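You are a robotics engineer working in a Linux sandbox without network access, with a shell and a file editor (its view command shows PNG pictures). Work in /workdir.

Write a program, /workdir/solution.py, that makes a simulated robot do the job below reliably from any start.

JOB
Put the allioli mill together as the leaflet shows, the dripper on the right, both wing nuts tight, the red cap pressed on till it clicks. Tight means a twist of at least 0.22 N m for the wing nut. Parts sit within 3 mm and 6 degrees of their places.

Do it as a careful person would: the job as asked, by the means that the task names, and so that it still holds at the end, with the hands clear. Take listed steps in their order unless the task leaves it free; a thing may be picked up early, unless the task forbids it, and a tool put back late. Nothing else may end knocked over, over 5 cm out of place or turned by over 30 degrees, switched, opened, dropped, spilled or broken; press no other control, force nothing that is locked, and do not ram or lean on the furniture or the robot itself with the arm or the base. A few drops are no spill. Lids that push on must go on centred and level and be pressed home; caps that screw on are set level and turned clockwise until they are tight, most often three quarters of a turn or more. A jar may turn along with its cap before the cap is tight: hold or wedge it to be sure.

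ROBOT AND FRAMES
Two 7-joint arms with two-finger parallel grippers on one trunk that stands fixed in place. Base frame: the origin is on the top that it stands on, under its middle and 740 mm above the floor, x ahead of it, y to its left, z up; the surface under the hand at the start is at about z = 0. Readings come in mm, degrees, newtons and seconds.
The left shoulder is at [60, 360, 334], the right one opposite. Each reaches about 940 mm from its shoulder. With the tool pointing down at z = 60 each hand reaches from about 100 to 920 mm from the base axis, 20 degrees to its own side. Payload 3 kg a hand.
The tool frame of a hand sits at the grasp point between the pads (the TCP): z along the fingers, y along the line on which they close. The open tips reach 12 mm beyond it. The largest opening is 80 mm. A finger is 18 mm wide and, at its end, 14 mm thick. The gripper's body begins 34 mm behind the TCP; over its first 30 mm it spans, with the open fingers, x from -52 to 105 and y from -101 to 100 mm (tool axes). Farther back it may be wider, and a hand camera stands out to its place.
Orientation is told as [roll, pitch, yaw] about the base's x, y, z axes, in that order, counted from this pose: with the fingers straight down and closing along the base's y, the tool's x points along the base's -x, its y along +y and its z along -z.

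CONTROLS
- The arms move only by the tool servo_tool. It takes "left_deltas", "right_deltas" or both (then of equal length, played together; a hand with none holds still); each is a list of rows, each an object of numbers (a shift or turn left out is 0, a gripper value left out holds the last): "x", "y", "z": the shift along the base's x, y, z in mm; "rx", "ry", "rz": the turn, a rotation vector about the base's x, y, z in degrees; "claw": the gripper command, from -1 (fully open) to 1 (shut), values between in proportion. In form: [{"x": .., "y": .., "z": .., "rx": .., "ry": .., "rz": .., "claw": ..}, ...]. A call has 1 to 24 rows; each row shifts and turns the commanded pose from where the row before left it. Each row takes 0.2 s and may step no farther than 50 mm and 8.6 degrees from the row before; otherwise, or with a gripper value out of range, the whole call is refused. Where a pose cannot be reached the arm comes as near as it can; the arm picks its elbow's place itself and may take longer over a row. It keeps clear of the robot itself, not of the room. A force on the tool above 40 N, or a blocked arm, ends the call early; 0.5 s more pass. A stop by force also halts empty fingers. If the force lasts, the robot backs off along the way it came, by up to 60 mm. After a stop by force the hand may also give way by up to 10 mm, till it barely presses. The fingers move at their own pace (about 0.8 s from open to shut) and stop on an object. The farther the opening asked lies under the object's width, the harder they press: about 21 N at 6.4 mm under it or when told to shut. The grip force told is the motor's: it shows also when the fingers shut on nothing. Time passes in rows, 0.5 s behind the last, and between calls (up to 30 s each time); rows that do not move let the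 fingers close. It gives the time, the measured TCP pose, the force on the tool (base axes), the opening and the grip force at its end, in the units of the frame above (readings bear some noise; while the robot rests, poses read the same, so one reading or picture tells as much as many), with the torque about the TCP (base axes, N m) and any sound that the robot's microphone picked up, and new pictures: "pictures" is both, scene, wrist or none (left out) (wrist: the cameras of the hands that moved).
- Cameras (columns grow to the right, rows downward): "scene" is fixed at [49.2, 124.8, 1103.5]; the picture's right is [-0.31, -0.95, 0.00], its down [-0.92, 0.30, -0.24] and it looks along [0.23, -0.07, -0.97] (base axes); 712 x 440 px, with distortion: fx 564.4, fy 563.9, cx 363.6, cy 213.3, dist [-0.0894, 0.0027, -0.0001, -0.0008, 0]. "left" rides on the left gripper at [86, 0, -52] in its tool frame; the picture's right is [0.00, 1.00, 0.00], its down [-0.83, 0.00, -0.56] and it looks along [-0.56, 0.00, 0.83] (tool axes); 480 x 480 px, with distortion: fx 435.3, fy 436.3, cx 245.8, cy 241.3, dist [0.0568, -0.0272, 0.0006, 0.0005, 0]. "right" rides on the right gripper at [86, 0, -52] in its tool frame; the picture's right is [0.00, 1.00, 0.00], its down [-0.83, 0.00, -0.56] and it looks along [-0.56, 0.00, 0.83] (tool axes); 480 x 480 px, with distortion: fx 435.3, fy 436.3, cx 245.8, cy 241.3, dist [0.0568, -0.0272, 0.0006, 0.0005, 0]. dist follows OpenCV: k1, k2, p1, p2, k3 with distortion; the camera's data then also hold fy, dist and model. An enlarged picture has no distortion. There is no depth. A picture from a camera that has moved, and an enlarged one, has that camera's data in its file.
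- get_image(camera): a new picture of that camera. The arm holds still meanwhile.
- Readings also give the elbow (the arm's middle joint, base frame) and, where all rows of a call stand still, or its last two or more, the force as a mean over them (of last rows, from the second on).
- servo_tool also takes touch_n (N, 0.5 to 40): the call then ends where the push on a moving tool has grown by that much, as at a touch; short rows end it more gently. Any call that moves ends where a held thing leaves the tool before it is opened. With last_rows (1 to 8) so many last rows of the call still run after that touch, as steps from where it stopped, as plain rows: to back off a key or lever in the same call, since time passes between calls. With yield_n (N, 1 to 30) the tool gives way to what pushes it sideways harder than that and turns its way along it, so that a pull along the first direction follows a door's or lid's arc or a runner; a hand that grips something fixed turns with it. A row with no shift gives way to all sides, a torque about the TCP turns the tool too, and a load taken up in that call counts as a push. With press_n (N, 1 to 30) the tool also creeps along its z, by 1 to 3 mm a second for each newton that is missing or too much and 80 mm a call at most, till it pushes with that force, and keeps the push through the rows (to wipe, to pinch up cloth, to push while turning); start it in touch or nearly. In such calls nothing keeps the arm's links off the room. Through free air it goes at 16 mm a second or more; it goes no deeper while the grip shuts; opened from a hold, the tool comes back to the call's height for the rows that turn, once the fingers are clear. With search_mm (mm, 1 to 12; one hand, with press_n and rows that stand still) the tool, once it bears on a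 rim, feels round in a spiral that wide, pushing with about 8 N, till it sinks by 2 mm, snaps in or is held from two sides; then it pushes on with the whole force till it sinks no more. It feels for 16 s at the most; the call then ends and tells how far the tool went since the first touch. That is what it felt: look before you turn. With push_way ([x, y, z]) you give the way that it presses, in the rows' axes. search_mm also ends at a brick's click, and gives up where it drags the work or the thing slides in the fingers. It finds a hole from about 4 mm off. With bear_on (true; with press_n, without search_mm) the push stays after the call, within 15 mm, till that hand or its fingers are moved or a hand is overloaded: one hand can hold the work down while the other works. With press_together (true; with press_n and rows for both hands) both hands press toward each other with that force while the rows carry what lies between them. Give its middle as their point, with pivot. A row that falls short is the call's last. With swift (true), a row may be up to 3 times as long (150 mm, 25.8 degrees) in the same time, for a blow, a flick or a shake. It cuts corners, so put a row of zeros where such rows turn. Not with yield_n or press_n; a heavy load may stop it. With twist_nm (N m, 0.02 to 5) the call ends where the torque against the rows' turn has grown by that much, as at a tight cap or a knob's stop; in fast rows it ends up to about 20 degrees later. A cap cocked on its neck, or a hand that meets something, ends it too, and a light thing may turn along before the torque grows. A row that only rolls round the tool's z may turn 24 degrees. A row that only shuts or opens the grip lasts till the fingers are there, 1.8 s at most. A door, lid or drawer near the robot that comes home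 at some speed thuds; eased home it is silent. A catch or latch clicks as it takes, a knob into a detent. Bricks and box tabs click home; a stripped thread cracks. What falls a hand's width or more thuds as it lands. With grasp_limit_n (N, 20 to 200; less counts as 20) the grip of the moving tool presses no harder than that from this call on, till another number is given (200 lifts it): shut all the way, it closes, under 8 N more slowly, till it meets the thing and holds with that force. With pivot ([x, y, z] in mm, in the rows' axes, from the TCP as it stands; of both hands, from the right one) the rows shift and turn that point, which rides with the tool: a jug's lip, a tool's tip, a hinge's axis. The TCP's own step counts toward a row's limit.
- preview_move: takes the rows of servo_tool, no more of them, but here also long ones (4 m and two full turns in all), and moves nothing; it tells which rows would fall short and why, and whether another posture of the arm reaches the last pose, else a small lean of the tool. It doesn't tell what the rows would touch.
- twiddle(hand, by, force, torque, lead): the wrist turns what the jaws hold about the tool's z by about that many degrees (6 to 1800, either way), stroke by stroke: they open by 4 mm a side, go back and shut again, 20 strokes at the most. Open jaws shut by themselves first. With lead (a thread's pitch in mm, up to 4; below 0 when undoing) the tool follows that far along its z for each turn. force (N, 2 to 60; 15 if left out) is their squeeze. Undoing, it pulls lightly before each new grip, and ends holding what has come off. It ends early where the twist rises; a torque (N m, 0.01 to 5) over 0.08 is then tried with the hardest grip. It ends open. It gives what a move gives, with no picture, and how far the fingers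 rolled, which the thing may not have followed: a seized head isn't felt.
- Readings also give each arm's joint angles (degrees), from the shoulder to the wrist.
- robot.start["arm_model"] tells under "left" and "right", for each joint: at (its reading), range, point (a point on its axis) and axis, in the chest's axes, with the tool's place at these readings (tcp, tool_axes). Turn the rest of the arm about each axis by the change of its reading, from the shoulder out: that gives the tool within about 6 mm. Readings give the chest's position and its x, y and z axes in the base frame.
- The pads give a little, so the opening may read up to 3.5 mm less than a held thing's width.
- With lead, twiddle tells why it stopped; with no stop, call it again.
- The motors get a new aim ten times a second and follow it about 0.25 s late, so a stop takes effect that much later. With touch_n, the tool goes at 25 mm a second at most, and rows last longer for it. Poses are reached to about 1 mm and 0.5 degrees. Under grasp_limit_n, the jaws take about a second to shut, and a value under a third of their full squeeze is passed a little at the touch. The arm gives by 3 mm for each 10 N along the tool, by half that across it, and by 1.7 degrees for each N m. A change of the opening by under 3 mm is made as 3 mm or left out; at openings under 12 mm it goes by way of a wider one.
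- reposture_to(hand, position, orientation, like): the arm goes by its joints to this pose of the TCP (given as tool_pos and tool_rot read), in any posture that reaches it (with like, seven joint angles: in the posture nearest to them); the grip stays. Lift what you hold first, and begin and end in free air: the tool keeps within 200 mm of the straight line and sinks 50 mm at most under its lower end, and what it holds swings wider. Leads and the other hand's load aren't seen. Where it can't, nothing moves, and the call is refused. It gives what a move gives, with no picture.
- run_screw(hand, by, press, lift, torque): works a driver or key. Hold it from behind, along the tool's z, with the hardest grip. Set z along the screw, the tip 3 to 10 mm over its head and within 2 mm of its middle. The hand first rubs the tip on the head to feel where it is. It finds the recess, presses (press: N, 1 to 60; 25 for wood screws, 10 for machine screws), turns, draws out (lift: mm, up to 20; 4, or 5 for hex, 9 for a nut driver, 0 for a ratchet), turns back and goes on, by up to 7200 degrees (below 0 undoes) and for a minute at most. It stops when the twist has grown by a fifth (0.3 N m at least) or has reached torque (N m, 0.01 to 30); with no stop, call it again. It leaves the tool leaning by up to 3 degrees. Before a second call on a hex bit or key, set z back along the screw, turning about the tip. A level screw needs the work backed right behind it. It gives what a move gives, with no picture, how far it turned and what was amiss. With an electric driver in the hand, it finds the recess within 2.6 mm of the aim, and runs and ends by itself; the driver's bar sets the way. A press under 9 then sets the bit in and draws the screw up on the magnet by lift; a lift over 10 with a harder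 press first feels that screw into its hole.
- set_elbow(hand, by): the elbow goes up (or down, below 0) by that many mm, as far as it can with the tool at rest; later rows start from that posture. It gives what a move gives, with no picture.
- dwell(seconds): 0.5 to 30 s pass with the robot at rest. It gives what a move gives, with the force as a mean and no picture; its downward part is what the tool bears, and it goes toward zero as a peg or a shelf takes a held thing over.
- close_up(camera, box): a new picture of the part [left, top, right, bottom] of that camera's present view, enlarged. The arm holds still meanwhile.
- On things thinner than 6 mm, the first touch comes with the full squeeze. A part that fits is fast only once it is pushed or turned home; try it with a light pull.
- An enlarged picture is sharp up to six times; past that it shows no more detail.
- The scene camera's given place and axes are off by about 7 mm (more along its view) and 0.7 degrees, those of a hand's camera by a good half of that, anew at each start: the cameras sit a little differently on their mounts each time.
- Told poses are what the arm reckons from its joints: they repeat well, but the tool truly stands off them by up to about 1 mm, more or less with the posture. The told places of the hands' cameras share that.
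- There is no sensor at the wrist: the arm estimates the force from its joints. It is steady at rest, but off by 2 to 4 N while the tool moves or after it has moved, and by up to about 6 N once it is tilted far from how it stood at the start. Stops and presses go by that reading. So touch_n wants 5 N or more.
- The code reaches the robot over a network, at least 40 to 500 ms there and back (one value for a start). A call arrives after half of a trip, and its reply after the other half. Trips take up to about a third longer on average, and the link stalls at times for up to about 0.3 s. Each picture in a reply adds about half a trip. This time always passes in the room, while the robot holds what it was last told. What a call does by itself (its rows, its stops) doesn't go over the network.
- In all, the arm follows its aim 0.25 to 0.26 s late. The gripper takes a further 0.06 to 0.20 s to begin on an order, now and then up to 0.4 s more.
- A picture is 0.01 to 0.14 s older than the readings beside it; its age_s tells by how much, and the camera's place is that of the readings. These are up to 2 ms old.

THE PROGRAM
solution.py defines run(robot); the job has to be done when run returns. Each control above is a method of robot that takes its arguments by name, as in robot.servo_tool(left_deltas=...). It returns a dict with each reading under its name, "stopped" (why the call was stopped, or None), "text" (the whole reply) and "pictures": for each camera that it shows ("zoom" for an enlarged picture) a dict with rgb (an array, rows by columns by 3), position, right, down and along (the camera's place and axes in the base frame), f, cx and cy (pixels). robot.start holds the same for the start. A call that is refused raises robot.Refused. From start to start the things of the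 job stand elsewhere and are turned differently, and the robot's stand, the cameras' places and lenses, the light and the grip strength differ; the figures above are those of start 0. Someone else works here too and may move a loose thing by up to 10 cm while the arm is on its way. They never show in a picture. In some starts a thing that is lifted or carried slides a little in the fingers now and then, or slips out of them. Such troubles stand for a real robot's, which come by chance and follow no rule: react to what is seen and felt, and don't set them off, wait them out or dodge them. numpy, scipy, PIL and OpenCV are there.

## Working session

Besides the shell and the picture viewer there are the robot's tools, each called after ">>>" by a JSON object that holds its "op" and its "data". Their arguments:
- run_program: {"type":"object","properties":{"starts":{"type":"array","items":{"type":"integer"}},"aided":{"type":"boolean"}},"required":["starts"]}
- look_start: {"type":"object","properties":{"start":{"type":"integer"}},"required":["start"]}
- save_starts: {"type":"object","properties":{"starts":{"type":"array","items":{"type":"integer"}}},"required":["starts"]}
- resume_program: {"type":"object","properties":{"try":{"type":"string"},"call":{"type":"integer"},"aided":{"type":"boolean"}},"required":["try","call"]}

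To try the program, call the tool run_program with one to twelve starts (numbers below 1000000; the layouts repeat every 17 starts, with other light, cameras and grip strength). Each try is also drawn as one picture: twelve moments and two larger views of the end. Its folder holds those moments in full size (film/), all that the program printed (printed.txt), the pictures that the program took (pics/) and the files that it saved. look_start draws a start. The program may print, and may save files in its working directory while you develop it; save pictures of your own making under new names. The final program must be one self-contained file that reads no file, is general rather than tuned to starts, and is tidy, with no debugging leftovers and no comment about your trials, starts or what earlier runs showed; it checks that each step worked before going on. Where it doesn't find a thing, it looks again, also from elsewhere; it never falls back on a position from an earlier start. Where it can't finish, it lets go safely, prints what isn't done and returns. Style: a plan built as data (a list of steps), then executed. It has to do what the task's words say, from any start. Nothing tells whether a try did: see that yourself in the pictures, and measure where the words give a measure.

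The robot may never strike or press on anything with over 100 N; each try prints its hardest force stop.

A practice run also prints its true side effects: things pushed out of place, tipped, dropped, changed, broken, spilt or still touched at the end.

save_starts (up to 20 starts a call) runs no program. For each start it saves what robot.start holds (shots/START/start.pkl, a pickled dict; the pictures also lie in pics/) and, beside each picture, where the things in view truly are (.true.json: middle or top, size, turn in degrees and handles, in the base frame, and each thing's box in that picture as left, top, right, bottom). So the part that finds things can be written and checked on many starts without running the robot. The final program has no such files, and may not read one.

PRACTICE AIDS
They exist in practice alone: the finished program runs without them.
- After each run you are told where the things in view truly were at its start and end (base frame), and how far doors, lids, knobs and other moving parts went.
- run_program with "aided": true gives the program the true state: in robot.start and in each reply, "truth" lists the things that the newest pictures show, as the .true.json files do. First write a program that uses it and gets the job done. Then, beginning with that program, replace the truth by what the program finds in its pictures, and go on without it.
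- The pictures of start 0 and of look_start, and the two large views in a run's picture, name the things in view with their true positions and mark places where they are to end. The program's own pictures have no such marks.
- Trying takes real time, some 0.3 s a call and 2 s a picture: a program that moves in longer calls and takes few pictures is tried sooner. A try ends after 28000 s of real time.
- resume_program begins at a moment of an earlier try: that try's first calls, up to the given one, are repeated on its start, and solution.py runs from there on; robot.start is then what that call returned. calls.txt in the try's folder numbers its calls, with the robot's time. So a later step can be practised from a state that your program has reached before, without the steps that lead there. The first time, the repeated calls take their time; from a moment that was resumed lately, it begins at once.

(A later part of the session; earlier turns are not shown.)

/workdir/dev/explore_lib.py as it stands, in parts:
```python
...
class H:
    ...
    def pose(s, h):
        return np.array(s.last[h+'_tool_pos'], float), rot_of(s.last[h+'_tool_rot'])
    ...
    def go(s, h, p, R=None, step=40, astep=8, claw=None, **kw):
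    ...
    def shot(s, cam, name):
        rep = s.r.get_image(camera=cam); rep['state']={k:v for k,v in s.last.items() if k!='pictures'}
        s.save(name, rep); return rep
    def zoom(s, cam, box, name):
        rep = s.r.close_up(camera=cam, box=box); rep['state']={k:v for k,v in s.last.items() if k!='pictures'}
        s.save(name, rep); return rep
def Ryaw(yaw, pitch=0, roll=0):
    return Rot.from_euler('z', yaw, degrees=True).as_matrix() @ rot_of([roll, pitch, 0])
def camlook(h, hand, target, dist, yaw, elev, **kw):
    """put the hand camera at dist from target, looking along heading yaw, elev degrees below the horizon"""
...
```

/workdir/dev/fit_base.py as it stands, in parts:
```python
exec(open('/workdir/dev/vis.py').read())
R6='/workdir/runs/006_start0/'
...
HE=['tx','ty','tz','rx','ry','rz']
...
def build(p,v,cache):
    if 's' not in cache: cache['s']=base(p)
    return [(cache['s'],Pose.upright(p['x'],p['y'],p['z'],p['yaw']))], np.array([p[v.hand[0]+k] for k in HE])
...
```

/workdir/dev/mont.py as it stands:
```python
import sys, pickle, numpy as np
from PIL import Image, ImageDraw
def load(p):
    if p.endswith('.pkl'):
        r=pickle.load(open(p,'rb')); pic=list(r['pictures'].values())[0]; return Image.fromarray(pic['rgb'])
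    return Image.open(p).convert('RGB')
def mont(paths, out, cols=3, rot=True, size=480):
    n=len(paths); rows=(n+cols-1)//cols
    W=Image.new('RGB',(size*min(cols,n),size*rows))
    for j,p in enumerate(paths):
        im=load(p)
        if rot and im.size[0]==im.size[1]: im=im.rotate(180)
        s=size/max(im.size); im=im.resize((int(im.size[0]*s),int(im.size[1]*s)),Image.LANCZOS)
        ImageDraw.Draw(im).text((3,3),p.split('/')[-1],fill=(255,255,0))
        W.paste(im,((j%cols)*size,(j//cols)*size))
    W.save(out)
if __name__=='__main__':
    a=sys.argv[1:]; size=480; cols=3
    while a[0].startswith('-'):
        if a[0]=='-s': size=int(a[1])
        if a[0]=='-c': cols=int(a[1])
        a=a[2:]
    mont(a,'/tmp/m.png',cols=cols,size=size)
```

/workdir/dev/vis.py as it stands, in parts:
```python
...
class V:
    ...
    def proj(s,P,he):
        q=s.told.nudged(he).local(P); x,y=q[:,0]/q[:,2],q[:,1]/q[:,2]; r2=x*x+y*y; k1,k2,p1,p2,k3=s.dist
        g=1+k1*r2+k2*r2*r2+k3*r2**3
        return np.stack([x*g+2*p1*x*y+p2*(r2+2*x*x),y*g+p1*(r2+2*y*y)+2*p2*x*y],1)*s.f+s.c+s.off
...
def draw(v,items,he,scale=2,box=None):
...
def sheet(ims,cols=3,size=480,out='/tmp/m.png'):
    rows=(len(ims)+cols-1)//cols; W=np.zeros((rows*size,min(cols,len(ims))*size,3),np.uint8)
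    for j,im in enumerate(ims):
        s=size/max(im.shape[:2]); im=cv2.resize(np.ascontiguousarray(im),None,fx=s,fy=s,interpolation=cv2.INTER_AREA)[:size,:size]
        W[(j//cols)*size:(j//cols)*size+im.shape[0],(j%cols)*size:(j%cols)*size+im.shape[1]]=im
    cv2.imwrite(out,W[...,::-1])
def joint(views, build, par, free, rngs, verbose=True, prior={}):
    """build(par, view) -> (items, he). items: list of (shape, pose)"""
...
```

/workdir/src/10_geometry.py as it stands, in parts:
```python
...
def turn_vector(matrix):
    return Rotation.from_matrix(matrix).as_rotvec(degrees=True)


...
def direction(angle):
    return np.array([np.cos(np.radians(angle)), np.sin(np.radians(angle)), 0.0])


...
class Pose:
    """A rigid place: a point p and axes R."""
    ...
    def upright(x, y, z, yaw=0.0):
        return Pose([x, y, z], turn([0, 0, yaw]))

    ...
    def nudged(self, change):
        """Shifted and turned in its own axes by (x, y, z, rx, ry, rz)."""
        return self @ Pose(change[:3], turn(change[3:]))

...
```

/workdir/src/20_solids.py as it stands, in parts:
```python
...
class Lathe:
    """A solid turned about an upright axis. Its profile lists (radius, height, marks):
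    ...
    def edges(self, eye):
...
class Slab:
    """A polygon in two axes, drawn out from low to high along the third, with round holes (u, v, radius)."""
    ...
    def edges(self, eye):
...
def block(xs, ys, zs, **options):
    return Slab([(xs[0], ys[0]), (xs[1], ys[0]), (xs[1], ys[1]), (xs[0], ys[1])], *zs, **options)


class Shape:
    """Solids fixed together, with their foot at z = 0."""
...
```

View /tmp/m.png

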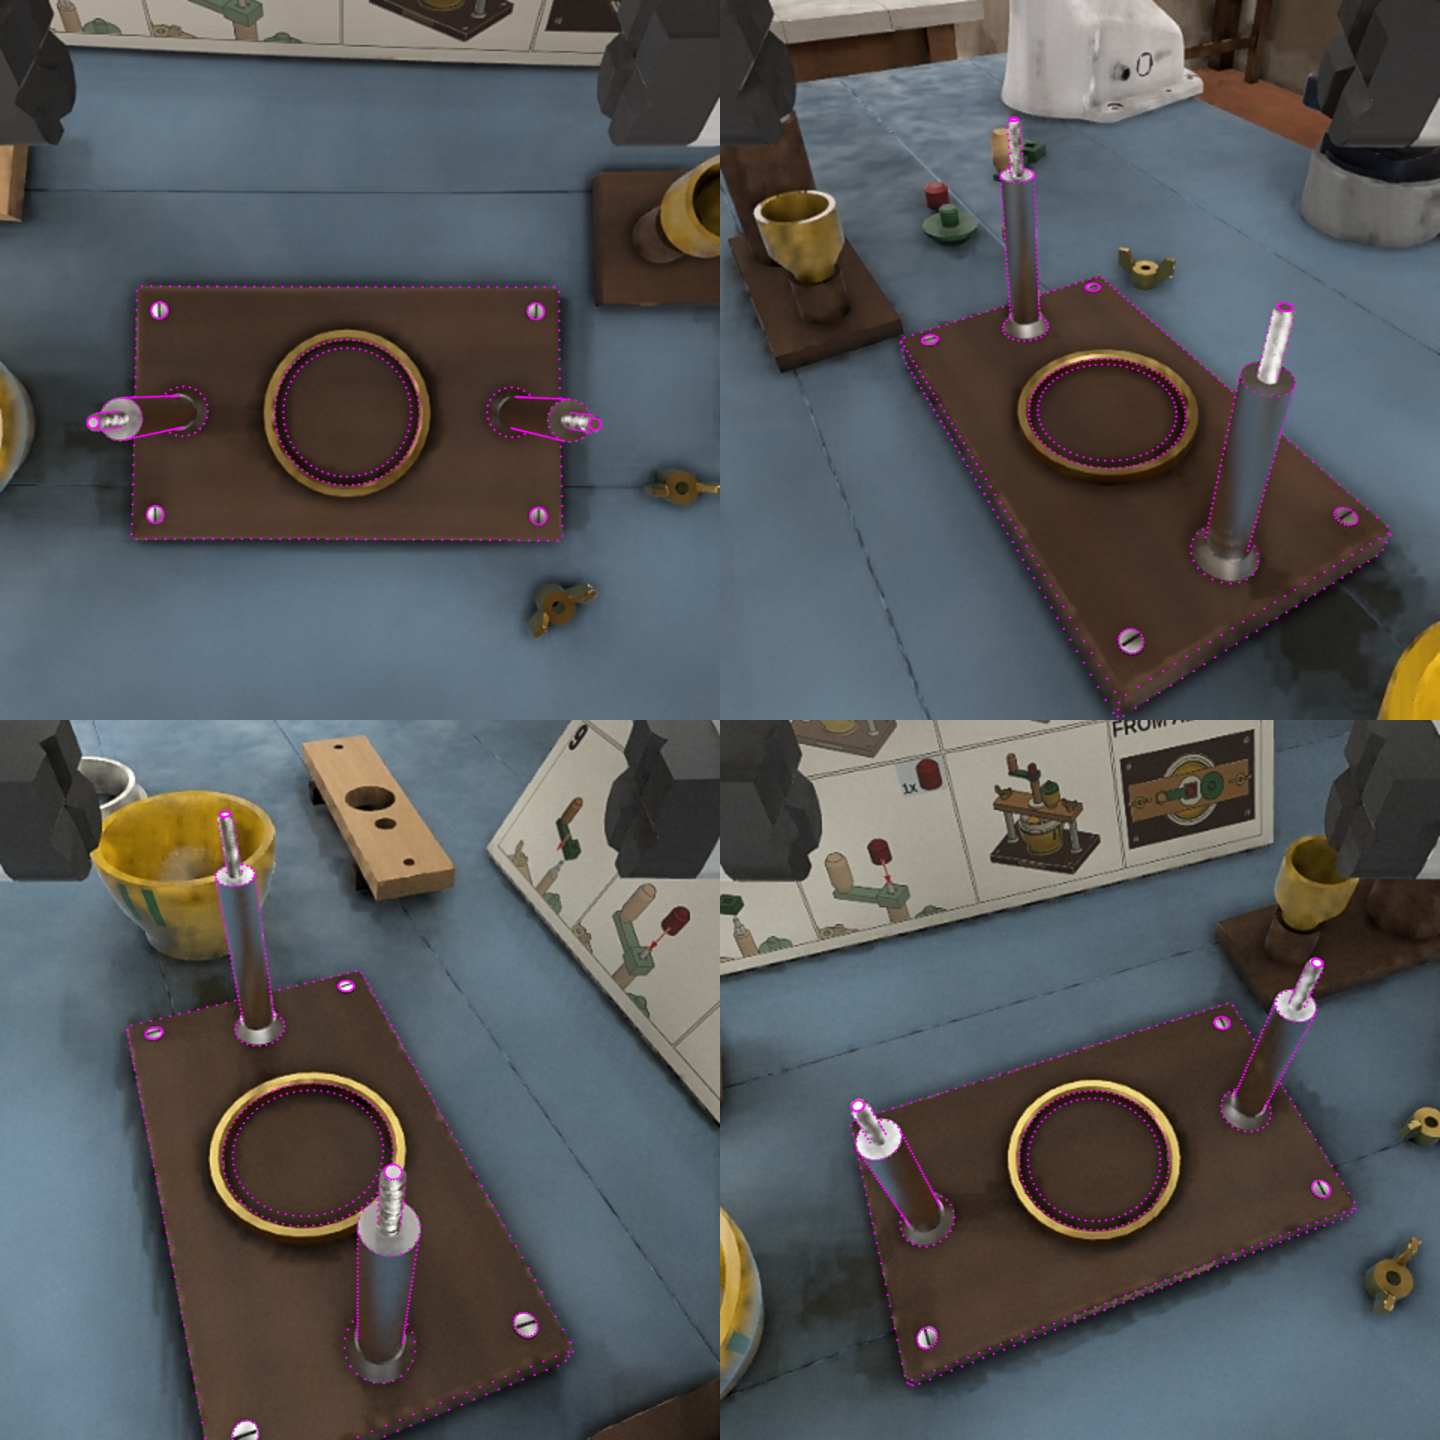

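```bash
cd /workdir && cat > /tmp/t.py <<'EOF'
__name__='x'
exec(open('/workdir/dev/fit_base.py').read())
par=pickle.load(open('/tmp/basepar.pkl','rb'))
par.update(ri=37,ro=41.5,fr=12,lf=0,rf=0)
for v in views:
    v.f0=v.f.copy(); v.told0=v.told
    for k in HE: par[v.name+k]=0
def build2(p,v,cache):
    v.f=v.f0*(1+p[v.hand[0]+'f']/100)
    d=np.array([p[v.name+k] for k in HE])
    items,he=build(p,v,cache)
    return items,he+d
he=[h+k for h in 'lr' for k in HE]; pr={k:(3 if k[1]=='t' else .4) for k in he}
geo=['x','y','yaw','L','W','H','ri','ro','rh','fr','pr','ph','sr','sh','px','kr','kh','kx','ky']
par=joint(views,build2,par,geo+he+['lf','rf'],[4,4,3,3,2,2],prior=pr)
par.update(L=110,px=85)
geo.remove('L')
par=joint(views,build2,par,geo+he+['lf','rf','z'],[4,4,3,3,2,2],prior=pr)
pickle.dump(par,open('/tmp/basepar2.pkl','wb'))
for v in views:
    p2=joint([v],build2,par,[v.name+k for k in HE],[3,2,2],verbose=False)
    d=np.array([p2[v.name+k] for k in HE]); c0=v.told.nudged(build2(par,v,{})[1]); c1=v.told.nudged(build2(p2,v,{})[1])
    t0=c0([0,42,91]); t1=c1([0,42,91])
    print(v.name,d.round(2),'tcp shift',(t1-t0).round(2), 'rot',turn_vector(c1.R@c0.R.T).round(2))
EOF
time python3 /tmp/t.py
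```

```text
bl0 0.19/0.88 bl1 0.16/0.90 bl2 0.22/0.89 bl3 0.33/0.81 bl4 0.38/0.76 bl5 0.70/0.66 br0 0.23/0.89 br1 0.28/0.89 br2 0.38/0.89 br3 0.28/0.86 br4 0.31/0.81 br5 0.44/0.83
x=299.90(0.04), y=100.38(0.01), yaw=-89.94(0.02), L=111.58(0.17), W=65.96(0.10), H=15.62(0.09), ri=37.09(0.06), ro=42.76(0.07), rh=24.18(0.07), fr=12.93(0.04), pr=8.13(0.02), ph=106.76(0.09), sr=3.04(0.02), sh=133.25(0.11), px=86.44(0.12), kr=4.29(0.02), kh=18.62(0.08), kx=98.70(0.15), ky=52.81(0.08), ltx=-2.54(0.07), lty=-0.09(0.07), ltz=-1.28(0.37), lrx=-0.50(0.01), lry=0.18(0.01), lrz=-0.09(0.02), rtx=0.28(0.07), rty=0.73(0.08), rtz=-3.96(0.37), rrx=-0.11(0.01), rry=0.30(0.01), rrz=0.13(0.02), lf=-0.00(0.10), rf=-0.54(0.09)
bl0 0.20/0.87 bl1 0.16/0.90 bl2 0.21/0.88 bl3 0.30/0.81 bl4 0.34/0.78 bl5 0.65/0.70 br0 0.23/0.89 br1 0.32/0.88 br2 0.34/0.89 br3 0.25/0.84 br4 0.28/0.80 br5 0.37/0.86
x=300.28(0.01), y=100.39(0.01), yaw=-89.98(0.02), W=64.99(0.02), H=13.44(0.16), ri=36.49(0.02), ro=42.06(0.02), rh=22.22(0.14), fr=12.57(0.04), pr=8.00(0.01), ph=103.38(0.16), sr=2.99(0.02), sh=129.45(0.16), px=85.04(0.03), kr=4.23(0.02), kh=16.72(0.14), kx=97.09(0.03), ky=51.94(0.03), ltx=-2.43(0.06), lty=-0.12(0.07), ltz=3.34(0.24), lrx=-0.51(0.01), lry=0.18(0.01), lrz=-0.04(0.02), rtx=0.32(0.07), rty=0.66(0.08), rtz=0.02(0.24), rrx=-0.12(0.01), rry=0.29(0.01), rrz=0.17(0.02), lf=0.02(0.08), rf=-0.31(0.08), z=2.63(0.14)
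bl0.pkl [-0.12 -0.21 -0.02 -0.05  0.   -0.02] tcp shift [-0.13 -0.1   0.05] rot [ 0.   -0.05  0.02]
bl1.pkl [-0.44 -0.23 -0.18 -0.04  0.08  0.  ] tcp shift [-0.37 -0.01  0.21] rot [ 0.01 -0.09  0.  ]
bl2.pkl [-0.25 -0.01  0.03  0.01  0.06  0.03] tcp shift [-0.14  0.1  -0.04] rot [-0.03 -0.06 -0.02]
bl3.pkl [-0.29 -0.12 -0.27 -0.06  0.08  0.05] tcp shift [-0.27  0.14  0.22] rot [-0.03 -0.11  0.01]
bl4.pkl [-0.12  0.35 -0.12  0.09  0.05  0.02] tcp shift [-0.1  -0.05  0.19] rot [ 0.06 -0.08  0.02]
bl5.pkl [ 0.19 -0.81 -0.55 -0.1  -0.12 -0.05] tcp shift [-0.84 -0.27  0.22] rot [-0.09 -0.14 -0.02]
br0.pkl [-1.07 -0.01  0.15  0.03  0.16 -0.01] tcp shift [-0.04 -0.8  -0.17] rot [0.16 0.02 0.02]
br1.pkl [ 0.09  0.09  0.33  0.02  0.04 -0.  ] tcp shift [-0.09  0.14 -0.34] rot [0.   0.04 0.  ]
br2.pkl [-0.1   0.61  0.09  0.05 -0.01 -0.02] tcp shift [-0.19  0.52 -0.03] rot [-0.03 -0.03  0.02]
br3.pkl [ 0.2   0.02 -0.18 -0.02 -0.06 -0.02] tcp shift [-0.14 -0.04  0.18] rot [ 0.   -0.06 -0.02]
br4.pkl [ 0.16  0.27  0.27  0.06 -0.01 -0.09] tcp shift [-0.35  0.2  -0.06] rot [-0.01 -0.09  0.05]
br5.pkl [-0.59 -0.56 -0.36 -0.07  0.09 -0.  ] tcp shift [-0.72 -0.22  0.12] rot [ 0.05 -0.09  0.04]
real	0m12.875s
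user	0m13.786s
sys	0m0.442s
```

```bash
cd /workdir && cat > /tmp/t.py <<'EOF'
__name__='x'
exec(open('/workdir/dev/fit_base.py').read())
par=pickle.load(open('/tmp/basepar2.pkl','rb'))
par.update(z=0,H=16,L=110,W=65,px=85,rh=25,ph=106,sh=132,kh=19.3,kx=97,ky=52,pr=8,sr=3,fh=22)
he=[h+k for h in 'lr' for k in HE]; pr={k:(3 if k[1]=='t' else .4) for k in he}
par=joint(views,build,par,['x','y','yaw','ri','ro','rh','kh','fr','sh','tr']+he,[3,3,2,2],prior=pr)
print({h:[round(float(par[h+k]),2) for k in HE] for h in 'lr'})
EOF
python3 /tmp/t.py
cat dev/explore_lib.py > solution.py; cat >> solution.py <<'EOF'
def st(tag, r, hand):
    print(tag, r['t'], r[hand+'_tool_pos'], r[hand+'_tool_rot'], r[hand+'_ft_force'], r[hand+'_moment'], r[hand+'_opening'], r[hand+'_grasp_force'], r['stopped'])
def claw(w): return 1-w/40
def run(robot):
    h = H(robot)
    def grip(hand,w,**kw):
        h.last=robot.servo_tool(**{hand+'_deltas':[{'claw':claw(w)}]},**kw); return h.last
    def weigh(hand):
        h.last=robot.dwell(seconds=0.5); return h.last
    h.go('left', [450, 434, 402]); h.go('right',[450,-250,400])
    def show(hand,name,p,yaw,z,w,look,box,hold=240):
        other='left' if hand=='right' else 'right'; sg=1 if hand=='left' else -1
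        R=Ryaw(yaw)
        h.go(hand,[380,sg*130,300],R,claw=claw(w)); h.go(hand,[p[0],p[1],300]); h.go(hand,[p[0],p[1],z+50]); h.shot(hand,name+'_pre')
        r=h.go(hand,[p[0],p[1],z],step=10); st(name+' down',r,hand); h.shot(hand,name+'_open')
        r=grip(hand,0); st(name+' shut',r,hand); h.shot(hand,name+'_shut')
        r=h.go(hand,[p[0],p[1],z+20],step=5); r=h.go(hand,[p[0],p[1],330],step=25); st(name+' up',weigh(hand),hand)
        h.go(hand,[390,sg*90,330]); h.shot(hand,name+'_held')
        for i,e in enumerate([3,-15]):
            r=camlook(h,other,np.array([390,sg*90,330])+look,250,sg*90,e); h.shot(other,name+'_s%d'%i); h.zoom(other,box,name+'_z%d'%i)
        camlook(h,other,np.array([390,sg*90,330])+look,330,sg*90,20)
        h.go(hand,[p[0],p[1],330]); h.go(hand,[p[0],p[1],z+110],step=25); r=h.go(hand,[p[0],p[1],z+0.5],step=10,touch_n=10); st(name+' back',r,hand)
        grip(hand,w); h.go(hand,[p[0],p[1],300])
    camlook(h,'left',[390,-90,300],330,-90,20)
    show('right','beater',(393,-149),0,150,60,[0,0,-55],[80,80,400,400])
    show('right','dripper',(392,-64),90,68,70,[0,0,-20],[160,160,320,320])
    show('right','lid',(287,-132),0,19,50,[0,0,-8],[190,190,290,290])
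    show('right','cap',(277,-184),0,14,50,[0,0,-5],[195,195,285,285])
EOF
```

```text
bl0 0.21/0.87 bl1 0.16/0.90 bl2 0.22/0.88 bl3 0.30/0.79 bl4 0.40/0.69 bl5 0.74/0.65 br0 0.23/0.89 br1 0.33/0.88 br2 0.35/0.89 br3 0.28/0.83 br4 0.33/0.75 br5 0.40/0.81
x=300.29(0.01), y=100.38(0.01), yaw=-89.98(0.02), ri=36.47(0.02), ro=42.04(0.02), rh=24.87(0.04), kh=19.33(0.04), fr=12.56(0.04), sh=132.10(0.04), tr=2.00(0.02), ltx=-2.44(0.06), lty=-0.08(0.06), ltz=3.50(0.04), lrx=-0.50(0.01), lry=0.18(0.01), lrz=-0.04(0.02), rtx=0.25(0.07), rty=0.78(0.07), rtz=-0.78(0.04), rrx=-0.10(0.01), rry=0.30(0.01), rrz=0.17(0.02)
{'l': [-2.44, -0.08, 3.5, -0.5, 0.18, -0.04], 'r': [0.25, 0.78, -0.78, -0.1, 0.3, 0.17]}
```

>>> {"op": "run_program", "data": {"starts": [0], "aided": true}}

```text
start 0: the program ran to its end; ended at 132 s after 103 calls; force stops 3, the hardest at 52 N; side effects: none; picture: runs/007_start0/film.png
truly, at the start (base frame, mm): small yellow mortar middle [292.0, 303.0, 31.0], turned -114.0 degrees; splash ring middle [233.0, 465.0, 13.0], turned -101.0 degrees; mill bridge middle [431.0, 369.0, 21.0], turned -94.0 degrees; amber oil dripper middle [392.0, -64.0, 47.0], turned -89.0 degrees; dripper lid middle [287.0, -132.0, 12.0], turned -102.0 degrees; beater middle [393.0, -149.0, 97.0], turned -89.0 degrees; green crank middle [190.0, -218.0, 20.0], turned -143.0 degrees; wing nut middle [262.0, -73.0, 11.0], turned -87.0 degrees; wing nut middle [201.0, -9.0, 11.0], turned -55.0 degrees; red hub cap middle [277.0, -184.0, 9.0], turned -87.0 degrees; allioli mill leaflet middle [588.0, 101.0, 133.0], turned -92.0 degrees; bridge rest middle [431.0, 369.0, 7.0], turned -94.0 degrees; beater holder middle [393.0, -109.0, 49.0], turned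 -89.0 degrees
truly, at the end (base frame, mm): small yellow mortar middle [292.0, 303.0, 31.0], turned -114.0 degrees; splash ring middle [233.0, 465.0, 13.0], turned -101.0 degrees; mill bridge middle [431.0, 369.0, 21.0], turned -94.0 degrees; amber oil dripper middle [392.0, -63.0, 47.0], turned -89.0 degrees; dripper lid middle [292.0, -125.0, 12.0], turned -109.0 degrees; beater middle [393.0, -148.0, 97.0], turned -89.0 degrees; green crank middle [190.0, -218.0, 20.0], turned -143.0 degrees; wing nut middle [262.0, -73.0, 11.0], turned -87.0 degrees; wing nut middle [201.0, -9.0, 11.0], turned -55.0 degrees; red hub cap middle [278.0, -184.0, 9.0], turned -86.0 degrees; beater holder middle [393.0, -108.0, 49.0], turned -89.0 degrees; allioli mill leaflet middle [588.0, 101.0, 133.0], turned -92.0 degrees
assed its limit at 47 N (the readings are from after the stop); the commanded pose is now the measured one']
dripper up 47.6 [391.6, -64.0, 330.3] [-1.2, 7.0, 88.3] [-0.3, 0.3, 0.4] [-0.04, 0.11, -0.09] 0.0 0.1 None
STOP stopped in row 7 (right hand): the force on the tool changed by as much as was asked; the commanded pose now lies on the row's line, as far along as the tool got
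SHORT [391.7 -63.9 116.9] [392, -64, 68.5] ['stops so far: 3, the hardest at 52 N', "stopped in row 7 (right hand): the force on the tool changed by as much as was asked; the commanded pose now lies on the row's line, as far along as the tool got"]
dripper back 59.5 [391.7, -63.9, 116.9] [-1.3, 7.2, 88.3] [-1.5, 0.3, 1.8] [-0.03, -0.16, 0.28] 0.0 0.0 stopped in row 7 (right hand): the force on the tool changed by as much as was asked; the commanded pose now lies on the row's line, as far along as the tool got
lid down 70.2 [287.2, -131.4, 18.8] [0.0, -0.1, 0.1] [0.2, 1.2, 0.6] [-0.05, -0.03, 0.28] 49.9 0.0 None
lid shut 72.1 [287.1, -131.5, 18.9] [-0.1, -0.1, 0.1] [0.2, 1.1, 0.7] [-0.06, -0.03, 0.27] 38.6 20.5 None
lid up 77.7 [286.9, -131.7, 329.4] [-0.1, -0.1, 0.1] [-0.8, 0.3, -1.3] [0.14, -0.07, -0.01] 38.6 21.3 None
lid back 93.9 [287.7, -131.8, 18.7] [-0.1, -0.1, 0.1] [-1.2, -0.2, 3.3] [0.04, -0.09, 0.16] 38.6 20.8 None
SHORT [ 277.9 -183.6   19.7] [277, -184, 14] ['stops so far: 3, the hardest at 52 N']
cap down 104.7 [277.9, -183.6, 19.7] [0.8, -0.3, 0.2] [-1.5, -3.3, 15.5] [0.55, -0.19, 0.11] 48.8 0.1 None
cap shut 106.0 [277.6, -182.8, 14.9] [0.1, -0.3, 0.3] [0.6, 2.2, 6.4] [0.22, -0.09, 0.26] 17.6 21.4 None
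SHORT [ 276.3 -183.8   28. ] [277, -184, 34] ['stops so far: 3, the hardest at 52 N']
cap up 112.8 [277.6, -184.3, 329.6] [-0.2, -0.2, 0.2] [-0.2, 1.7, -0.9] [-0.08, -0.01, -0.07] 17.6 21.3 None
STOP stopped in row 11 (right hand): the force on the tool changed by as much as was asked; the commanded pose now lies on the row's line, as far along as the tool got
SHORT [ 278.1 -183.6   14.8] [277, -184, 14.5] ['stops so far: 3, the hardest at 52 N', "stopped in row 11 (right hand): the force on the tool changed by as much as was asked; the commanded pose now lies on the row's line, as far along as the tool got"]
cap back 128.4 [278.1, -183.6, 14.8] [-0.2, -0.2, 0.2] [0.1, -0.2, 0.7] [0.03, 0.1, 0.22] 17.6 20.7 stopped in row 11 (right hand): the force on the tool changed by as much as was asked; the commanded pose now lies on the row's line, as far along as the tool got
```

```bash
cd /workdir/runs/007_start0; head -8 printed.txt | cut -c1-220; python3 ../../dev/mont.py beater_z0.pkl beater_z1.pkl beater_held.pkl lid_z0.pkl lid_z1.pkl lid_shut.pkl cap_z1.pkl cap_held.pkl beater_open.pkl
```

```text
beater down 11.3 [392.9, -149.1, 149.9] [0.0, 0.0, 0.1] [-2.2, 1.1, 0.0] [0.02, -0.13, 0.28] 60.1 0.1 None
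beater shut 12.8 [392.9, -149.1, 150.1] [0.0, 0.0, 0.1] [-2.3, 1.3, 0.2] [0.03, -0.18, 0.27] 17.6 21.1 None
beater up 17.5 [392.8, -149.8, 330.4] [0.0, 0.0, 0.1] [-0.3, 0.0, -1.2] [0.06, -0.14, 0.04] 17.6 21.1 None
beater back 30.4 [393.0, -149.9, 150.8] [0.0, 0.0, 0.1] [-1.2, 0.8, 0.0] [0.03, -0.07, 0.27] 17.6 21.0 None
STOP stopped in row 5 (right hand): the force on the tool passed its limit at 40 N (the readings are from after the stop); the commanded pose is now the measured one
SHORT [391.4 -64.  123.8] [392, -64, 118] ['stops so far: 1, the hardest at 40 N', 'stopped in row 5 (right hand): the force on the tool passed its limit at 40 N (the readings are from after the stop); the commanded pose
STOP stopped in row 4 (right hand): the force on the tool passed its limit at 52 N (the readings are from after the stop); the commanded pose is now the measured one
SHORT [394.3 -67.9 117.7] [392, -64, 68] ['stops so far: 2, the hardest at 52 N', 'stopped in row 4 (right hand): the force on the tool passed its limit at 52 N (the readings are from after the stop); the commanded pose 
```

View /tmp/m.png

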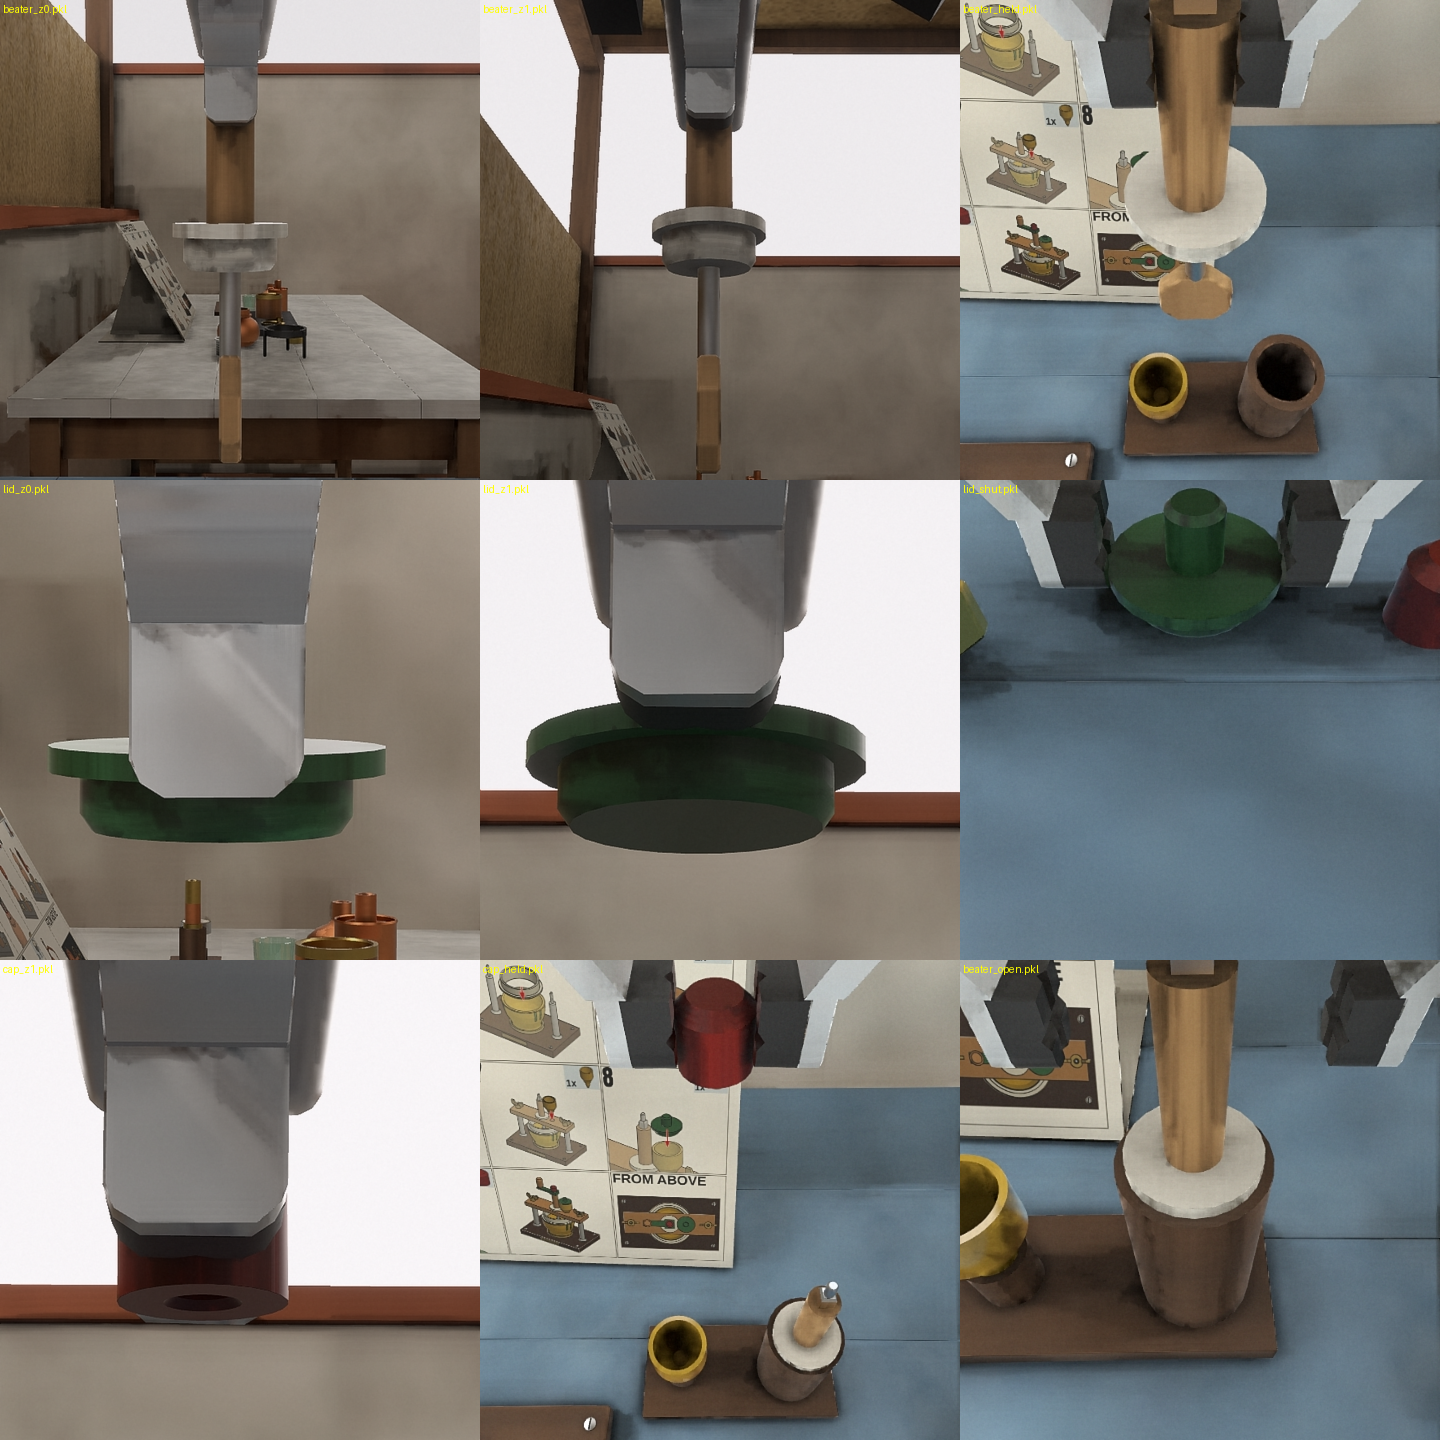

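```bash
cd /workdir && cat > dev/fit_parts.py <<'EOF'
exec(open('/workdir/dev/vis.py').read())
HEs={'left':np.array([-2.44,-0.08,3.5,-0.5,0.18,-0.04]),'right':np.array([0.25,0.78,-0.78,-0.1,0.3,0.17])}
def VV(run,name,hand): return V('/workdir/runs/%03d_start0/%s.pkl'%(run,name),hand)
def dims(views,mk,par,free,rngs=(10,8,6,5,4,3,3,2,2),first=('x','y'),pose=None,extra=None):
    par=dict(par); offs=[]; pr={}
    for v in views:
        for k in 'uv': par[v.name+k]=0; offs.append(v.name+k); pr[v.name+k]=0.03*v.f[0]/435
    def build(p,v,cache):
        if 's' not in cache: cache['s']=mk(p)
        v.off=np.array([p[v.name+'u'],p[v.name+'v']])
        po=pose(p,v) if pose else Pose.upright(p['x'],p['y'],p['z'],p['yaw'])
        return [(cache['s'],po)],HEs[v.hand]
    par=joint(views,build,par,list(first),[16,12,8],verbose=False)
    import io,contextlib
    b=io.StringIO()
    with contextlib.redirect_stdout(b): par=joint(views,build,par,list(first)+free+offs,rngs,prior=pr)
    l=b.getvalue().split('\n'); print(l[0]); print(', '.join(x for x in l[1].split(', ') if '.pkl' not in x))
    ims=[]
    for v in views:
        it,he=build(par,v,{}); uv=v.proj(it[0][1](it[0][0].edges(np.array([1e4,0,0]))[0]),he)
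        c=(uv.min(0)+uv.max(0))/2; r=min(240,(uv.max(0)-uv.min(0)).max()/2+12); c=np.clip(c,r,480-r)
        ims.append(draw(v,it,he,scale=240/r,box=[c[0]-r,c[1]-r,c[0]+r,c[1]+r]))
    return par,ims
def mortar(p): return Shape(Lathe([(0,0,''),(p['r0'],0,'cs'),(p['r0'],p['z1'],'s'),(p['r2'],p['z2'],'s'),(p['r3'],p['z3'],'s'),(p['r4'],62,'c'),(p['ri'],62,'c'),(p['ri']-2,50,''),(p['rb'],p['zb'],'c'),(0,p['zb'],'')],pitch=3))
def ring(p): return Shape(Lathe([(p['ri'],0,'c'),(p['rp'],0,'c'),(p['rp'],p['z1'],''),(p['rf'],p['z1'],'c'),(p['rf'],p['z2'],'c'),(p['ro'],p['z2'],'cs'),(p['ro'],26,'c'),(p['ri'],26,'c')],pitch=3))
def bridge(p): return Shape(block((-p['L'],p['L']),(-p['W'],p['W']),(0,14),holes=[(0,0,p['r0']),(p['x1'],0,p['r1']),(85,0,p['r2']),(-85,0,p['r2'])],pitch=4))
def nut(p):
    w=[(p['a0'],p['b0']),(p['a1'],p['b1']),(p['a1'],22),(p['a2'],22),(p['a0'],p['b3'])]
    return Shape(Lathe([(p['ri'],0,''),(p['r'],0,'cs'),(p['r'],p['h'],'c'),(p['ri'],p['h'],'c')],pitch=1),*[Slab([(s*a,b) for a,b in w],-p['t'],p['t'],axes=(0,2,1),pitch=1) for s in (1,-1)])
def lid(p): return Shape(Lathe([(0,0,''),(p['r0'],0,'cs'),(p['r1'],p['z1'],'s'),(p['r1'],p['z2'],''),(20,p['z2'],'cs'),(20,p['z3'],'c'),(p['rk'],p['z3'],'cs'),(p['rk'],p['z4'],'c'),(p['rt'],23,'c'),(0,23,'')],pitch=1))
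def cap(p): return Shape(Lathe([(p['ri'],0,'c'),(p['r'],0,'cs'),(p['r'],p['z1'],'cs'),(p['rt'],17,'c'),(0,17,''),(0,10,''),(p['ri'],10,'')],pitch=1))
def crank(p):
    h=p['h']; a=p['a']; s=p['s']
    return Shape(block((-a,a),(-a,a),(0,h),pitch=1.5), block((-s,s),(-s,s),(h-.1,h),pitch=1.5), block((p['e'],-a),(-p['w'],p['w']),(p['z0'],p['z1']),pitch=1.5),
       Lathe([(0,p['z1'],''),(p['r0'],p['z1'],'s'),(p['r'],p['z2'],'s'),(p['r'],p['z3'],'s'),(p['rt'],40,'c'),(0,40,'')],at=(p['k'],0),pitch=1.5))
def beater(p):
    s=p['s']; w=p['pw']
    return Shape(Slab([(-p['pb'],0),(p['pb'],0),(w,p['p1']),(w,p['p2']),(p['pt'],p['p3']),(-p['pt'],p['p3']),(-w,p['p2']),(-w,p['p1'])],-p['t'],p['t'],axes=(0,2,1)),
      Lathe([(0,p['p3'],''),(p['rs'],p['p3'],'s'),(p['rs'],p['z0'],''),(p['rp']-p['ch'],p['z0'],'cs'),(p['rp'],p['z0']+3,'s'),(p['rp'],83,''),(p['rf'],83,'cs'),(p['rf'],p['z1'],'c'),(p['rw'],p['z1'],'cs'),(p['rw'],p['z2'],'c'),(p['rn'],p['z2'],''),(p['rn'],p['z3']+2,'s'),(p['rn'],162,''),(2,164,'c'),(0,164,'')],pitch=1.5),
      block((-s,s),(-s,s),(p['z2'],p['z3']),pitch=1))
def dripper(p): return Shape(Lathe([(0,22,''),(p['r0'],22,'s'),(p['ro'],p['z1'],'s'),(p['ro'],62,'c'),(p['ri'],62,'c'),(p['ri'],p['z1'],''),(5,28,''),(0,28,'')],pitch=1.5))
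EOF
cat > /tmp/t.py <<'EOF'
exec(open('/workdir/dev/fit_parts.py').read())
I=[]
p,im=dims([VV(3,'az2','left'),VV(6,'pl3z','left'),VV(6,'pl4z','left'),VV(3,'a3','left')],mortar,dict(x=292,y=303,z=0,yaw=0,r0=35,z1=10,r2=45,z2=30,r3=51,z3=50,r4=52,ri=47,rb=25,zb=10),['r0','z1','r2','r3','r4','ri','rb','zb']); I+=im[2:3]
p,im=dims([VV(6,'pl7z','left'),VV(6,'pl7','left'),VV(6,'h0','right')],ring,dict(x=233,y=465,z=0,yaw=0,ri=41,rp=45,z1=6,z2=9,rf=51,ro=45),['ri','z1','z2','rf','ro']); I+=im[:1]
p,im=dims([VV(6,'pl%d'%i,'left') for i in range(3)],bridge,dict(x=431,y=369,z=14,yaw=-94,L=100,W=26,r0=18,x1=36,r1=8,r2=4),['L','W','r0','x1','r1','r2','z'],first=('x','y','yaw')); I+=im[2:3]
p,im=dims([VV(3,'bz4','right'),VV(3,'b4','right'),VV(3,'b2','right'),VV(3,'b3','right')],nut,dict(x=262,y=-73,z=0,yaw=-87,ri=3.2,r=8.5,h=12,a0=7.5,b0=4,a1=19,b1=12,a2=14,b3=12,t=1.7),['ri','r','h','a0','b0','a1','b1','a2','b3','t'],first=('x','y','yaw'),rngs=(6,5,4,3,3,2,2)); I+=im[:1]
p,im=dims([VV(3,'bz2','right'),VV(3,'bz3','right'),VV(7,'lid_pre','right')],lid,dict(x=287,y=-132,z=0,yaw=0,r0=14.5,r1=16,z1=2,z2=7,z3=11,rk=6,z4=21.5,rt=5),['z2','z3','rk','z4','rt'],rngs=(6,5,4,3,3,2,2)); I+=im[1:2]
p,im=dims([VV(3,'bz2','right'),VV(3,'bz3','right'),VV(7,'cap_pre','right')],cap,dict(x=277,y=-184,z=0,yaw=0,r=9,ri=4,z1=14,rt=6),['r','z1','rt'],rngs=(6,5,4,3,3,2,2)); I+=im[1:2]
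c=np.array([190,-218,0])+24*direction(-143)
p,im=dims([VV(3,'bz5','right'),VV(3,'bz6','right'),VV(3,'b3','right')],crank,dict(x=c[0],y=c[1],z=0,yaw=-143,h=10,a=11,s=4.7,e=-58,w=7,z0=0,z1=6,r0=5,r=9,z2=12,z3=37,rt=6.5,k=-50),['h','a','s','w','z1','r0','r','z2','z3','rt','k'],first=('x','y','yaw'),rngs=(6,5,4,3,3,2,2)); I+=im[:2]
p,im=dims([VV(3,'bz0','right'),VV(3,'bz1','right'),VV(7,'beater_held','right'),VV(6,'bl4','left')],dripper,dict(x=392,y=-64,z=16,yaw=0,r0=10,ro=20,z1=38,ri=17),['r0','ro','z1','ri'],rngs=(6,5,4,3,3,2,2)); I+=im[1:2]
sheet(I)
EOF
python3 /tmp/t.py
```

```text
az2 0.24/0.97 pl3z 0.38/0.91 pl4z 0.54/0.71 a3 0.41/0.81
x=292.19(0.01), y=303.84(0.01), r0=34.43(0.06), z1=7.57(0.25), r2=46.06(0.09), r3=51.95(0.13), r4=51.51(0.01), ri=45.86(0.01), rb=25.91(0.02), zb=14.30(0.09)
pl7z 0.18/0.88 pl7 0.14/0.93 h0 0.42/0.88
x=231.95(0.03), y=464.81(0.01), ri=41.54(0.02), z1=6.82(0.05), z2=9.93(0.03), rf=51.20(0.02), ro=45.74(0.02)
pl0 0.25/0.86 pl1 0.19/0.99 pl2 0.53/0.81
x=431.48(0.02), y=368.74(0.03), yaw=-93.83(0.02), L=99.93(0.04), W=26.01(0.02), r0=17.81(0.03), x1=36.13(0.07), r1=7.31(0.05), r2=3.79(0.03), z=13.78(0.04)
bz4 0.24/0.77 b4 0.25/0.85 b2 0.29/0.88 b3 0.25/0.93
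x=262.50(0.02), y=-72.04(0.02), yaw=-86.78(0.08), ri=3.24(0.02), r=8.51(0.01), h=11.95(0.03), a0=7.43(4.22), b0=2.55(3.15), a1=18.68(0.03), b1=10.94(0.08), a2=12.62(0.04), b3=11.60(8.50), t=1.65(0.02)
bz2 0.53/0.84 bz3 0.24/0.93 lid_pre 0.26/0.91
x=287.92(0.02), y=-131.55(0.01), z2=6.96(0.05), z3=9.88(0.03), rk=6.49(0.01), z4=21.42(0.04), rt=4.99(0.03)
bz2 0.32/0.99 bz3 0.21/0.96 cap_pre 0.29/0.81
x=277.98(0.02), y=-183.82(0.01), r=8.96(0.01), z1=13.96(0.04), rt=5.99(0.02)
bz5 0.53/0.72 bz6 0.20/0.87 b3 0.24/0.98
x=171.13(0.01), y=-232.38(0.03), yaw=-142.71(0.03), h=10.68(0.16), a=11.04(0.02), s=4.52(0.02), w=7.04(0.01), z1=5.14(0.13), r0=5.00(10.00), r=9.53(0.02), z2=12.00(10.00), z3=37.00(10.00), rt=7.00(0.02), k=-49.27(0.03)
bz0 0.12/0.99 bz1 0.11/0.97 beater_held 0.17/0.98 bl4 0.37/0.92
x=393.06(0.02), y=-63.13(0.02), r0=8.46(0.14), ro=20.01(0.01), z1=39.76(0.17), ri=16.86(0.02)
```

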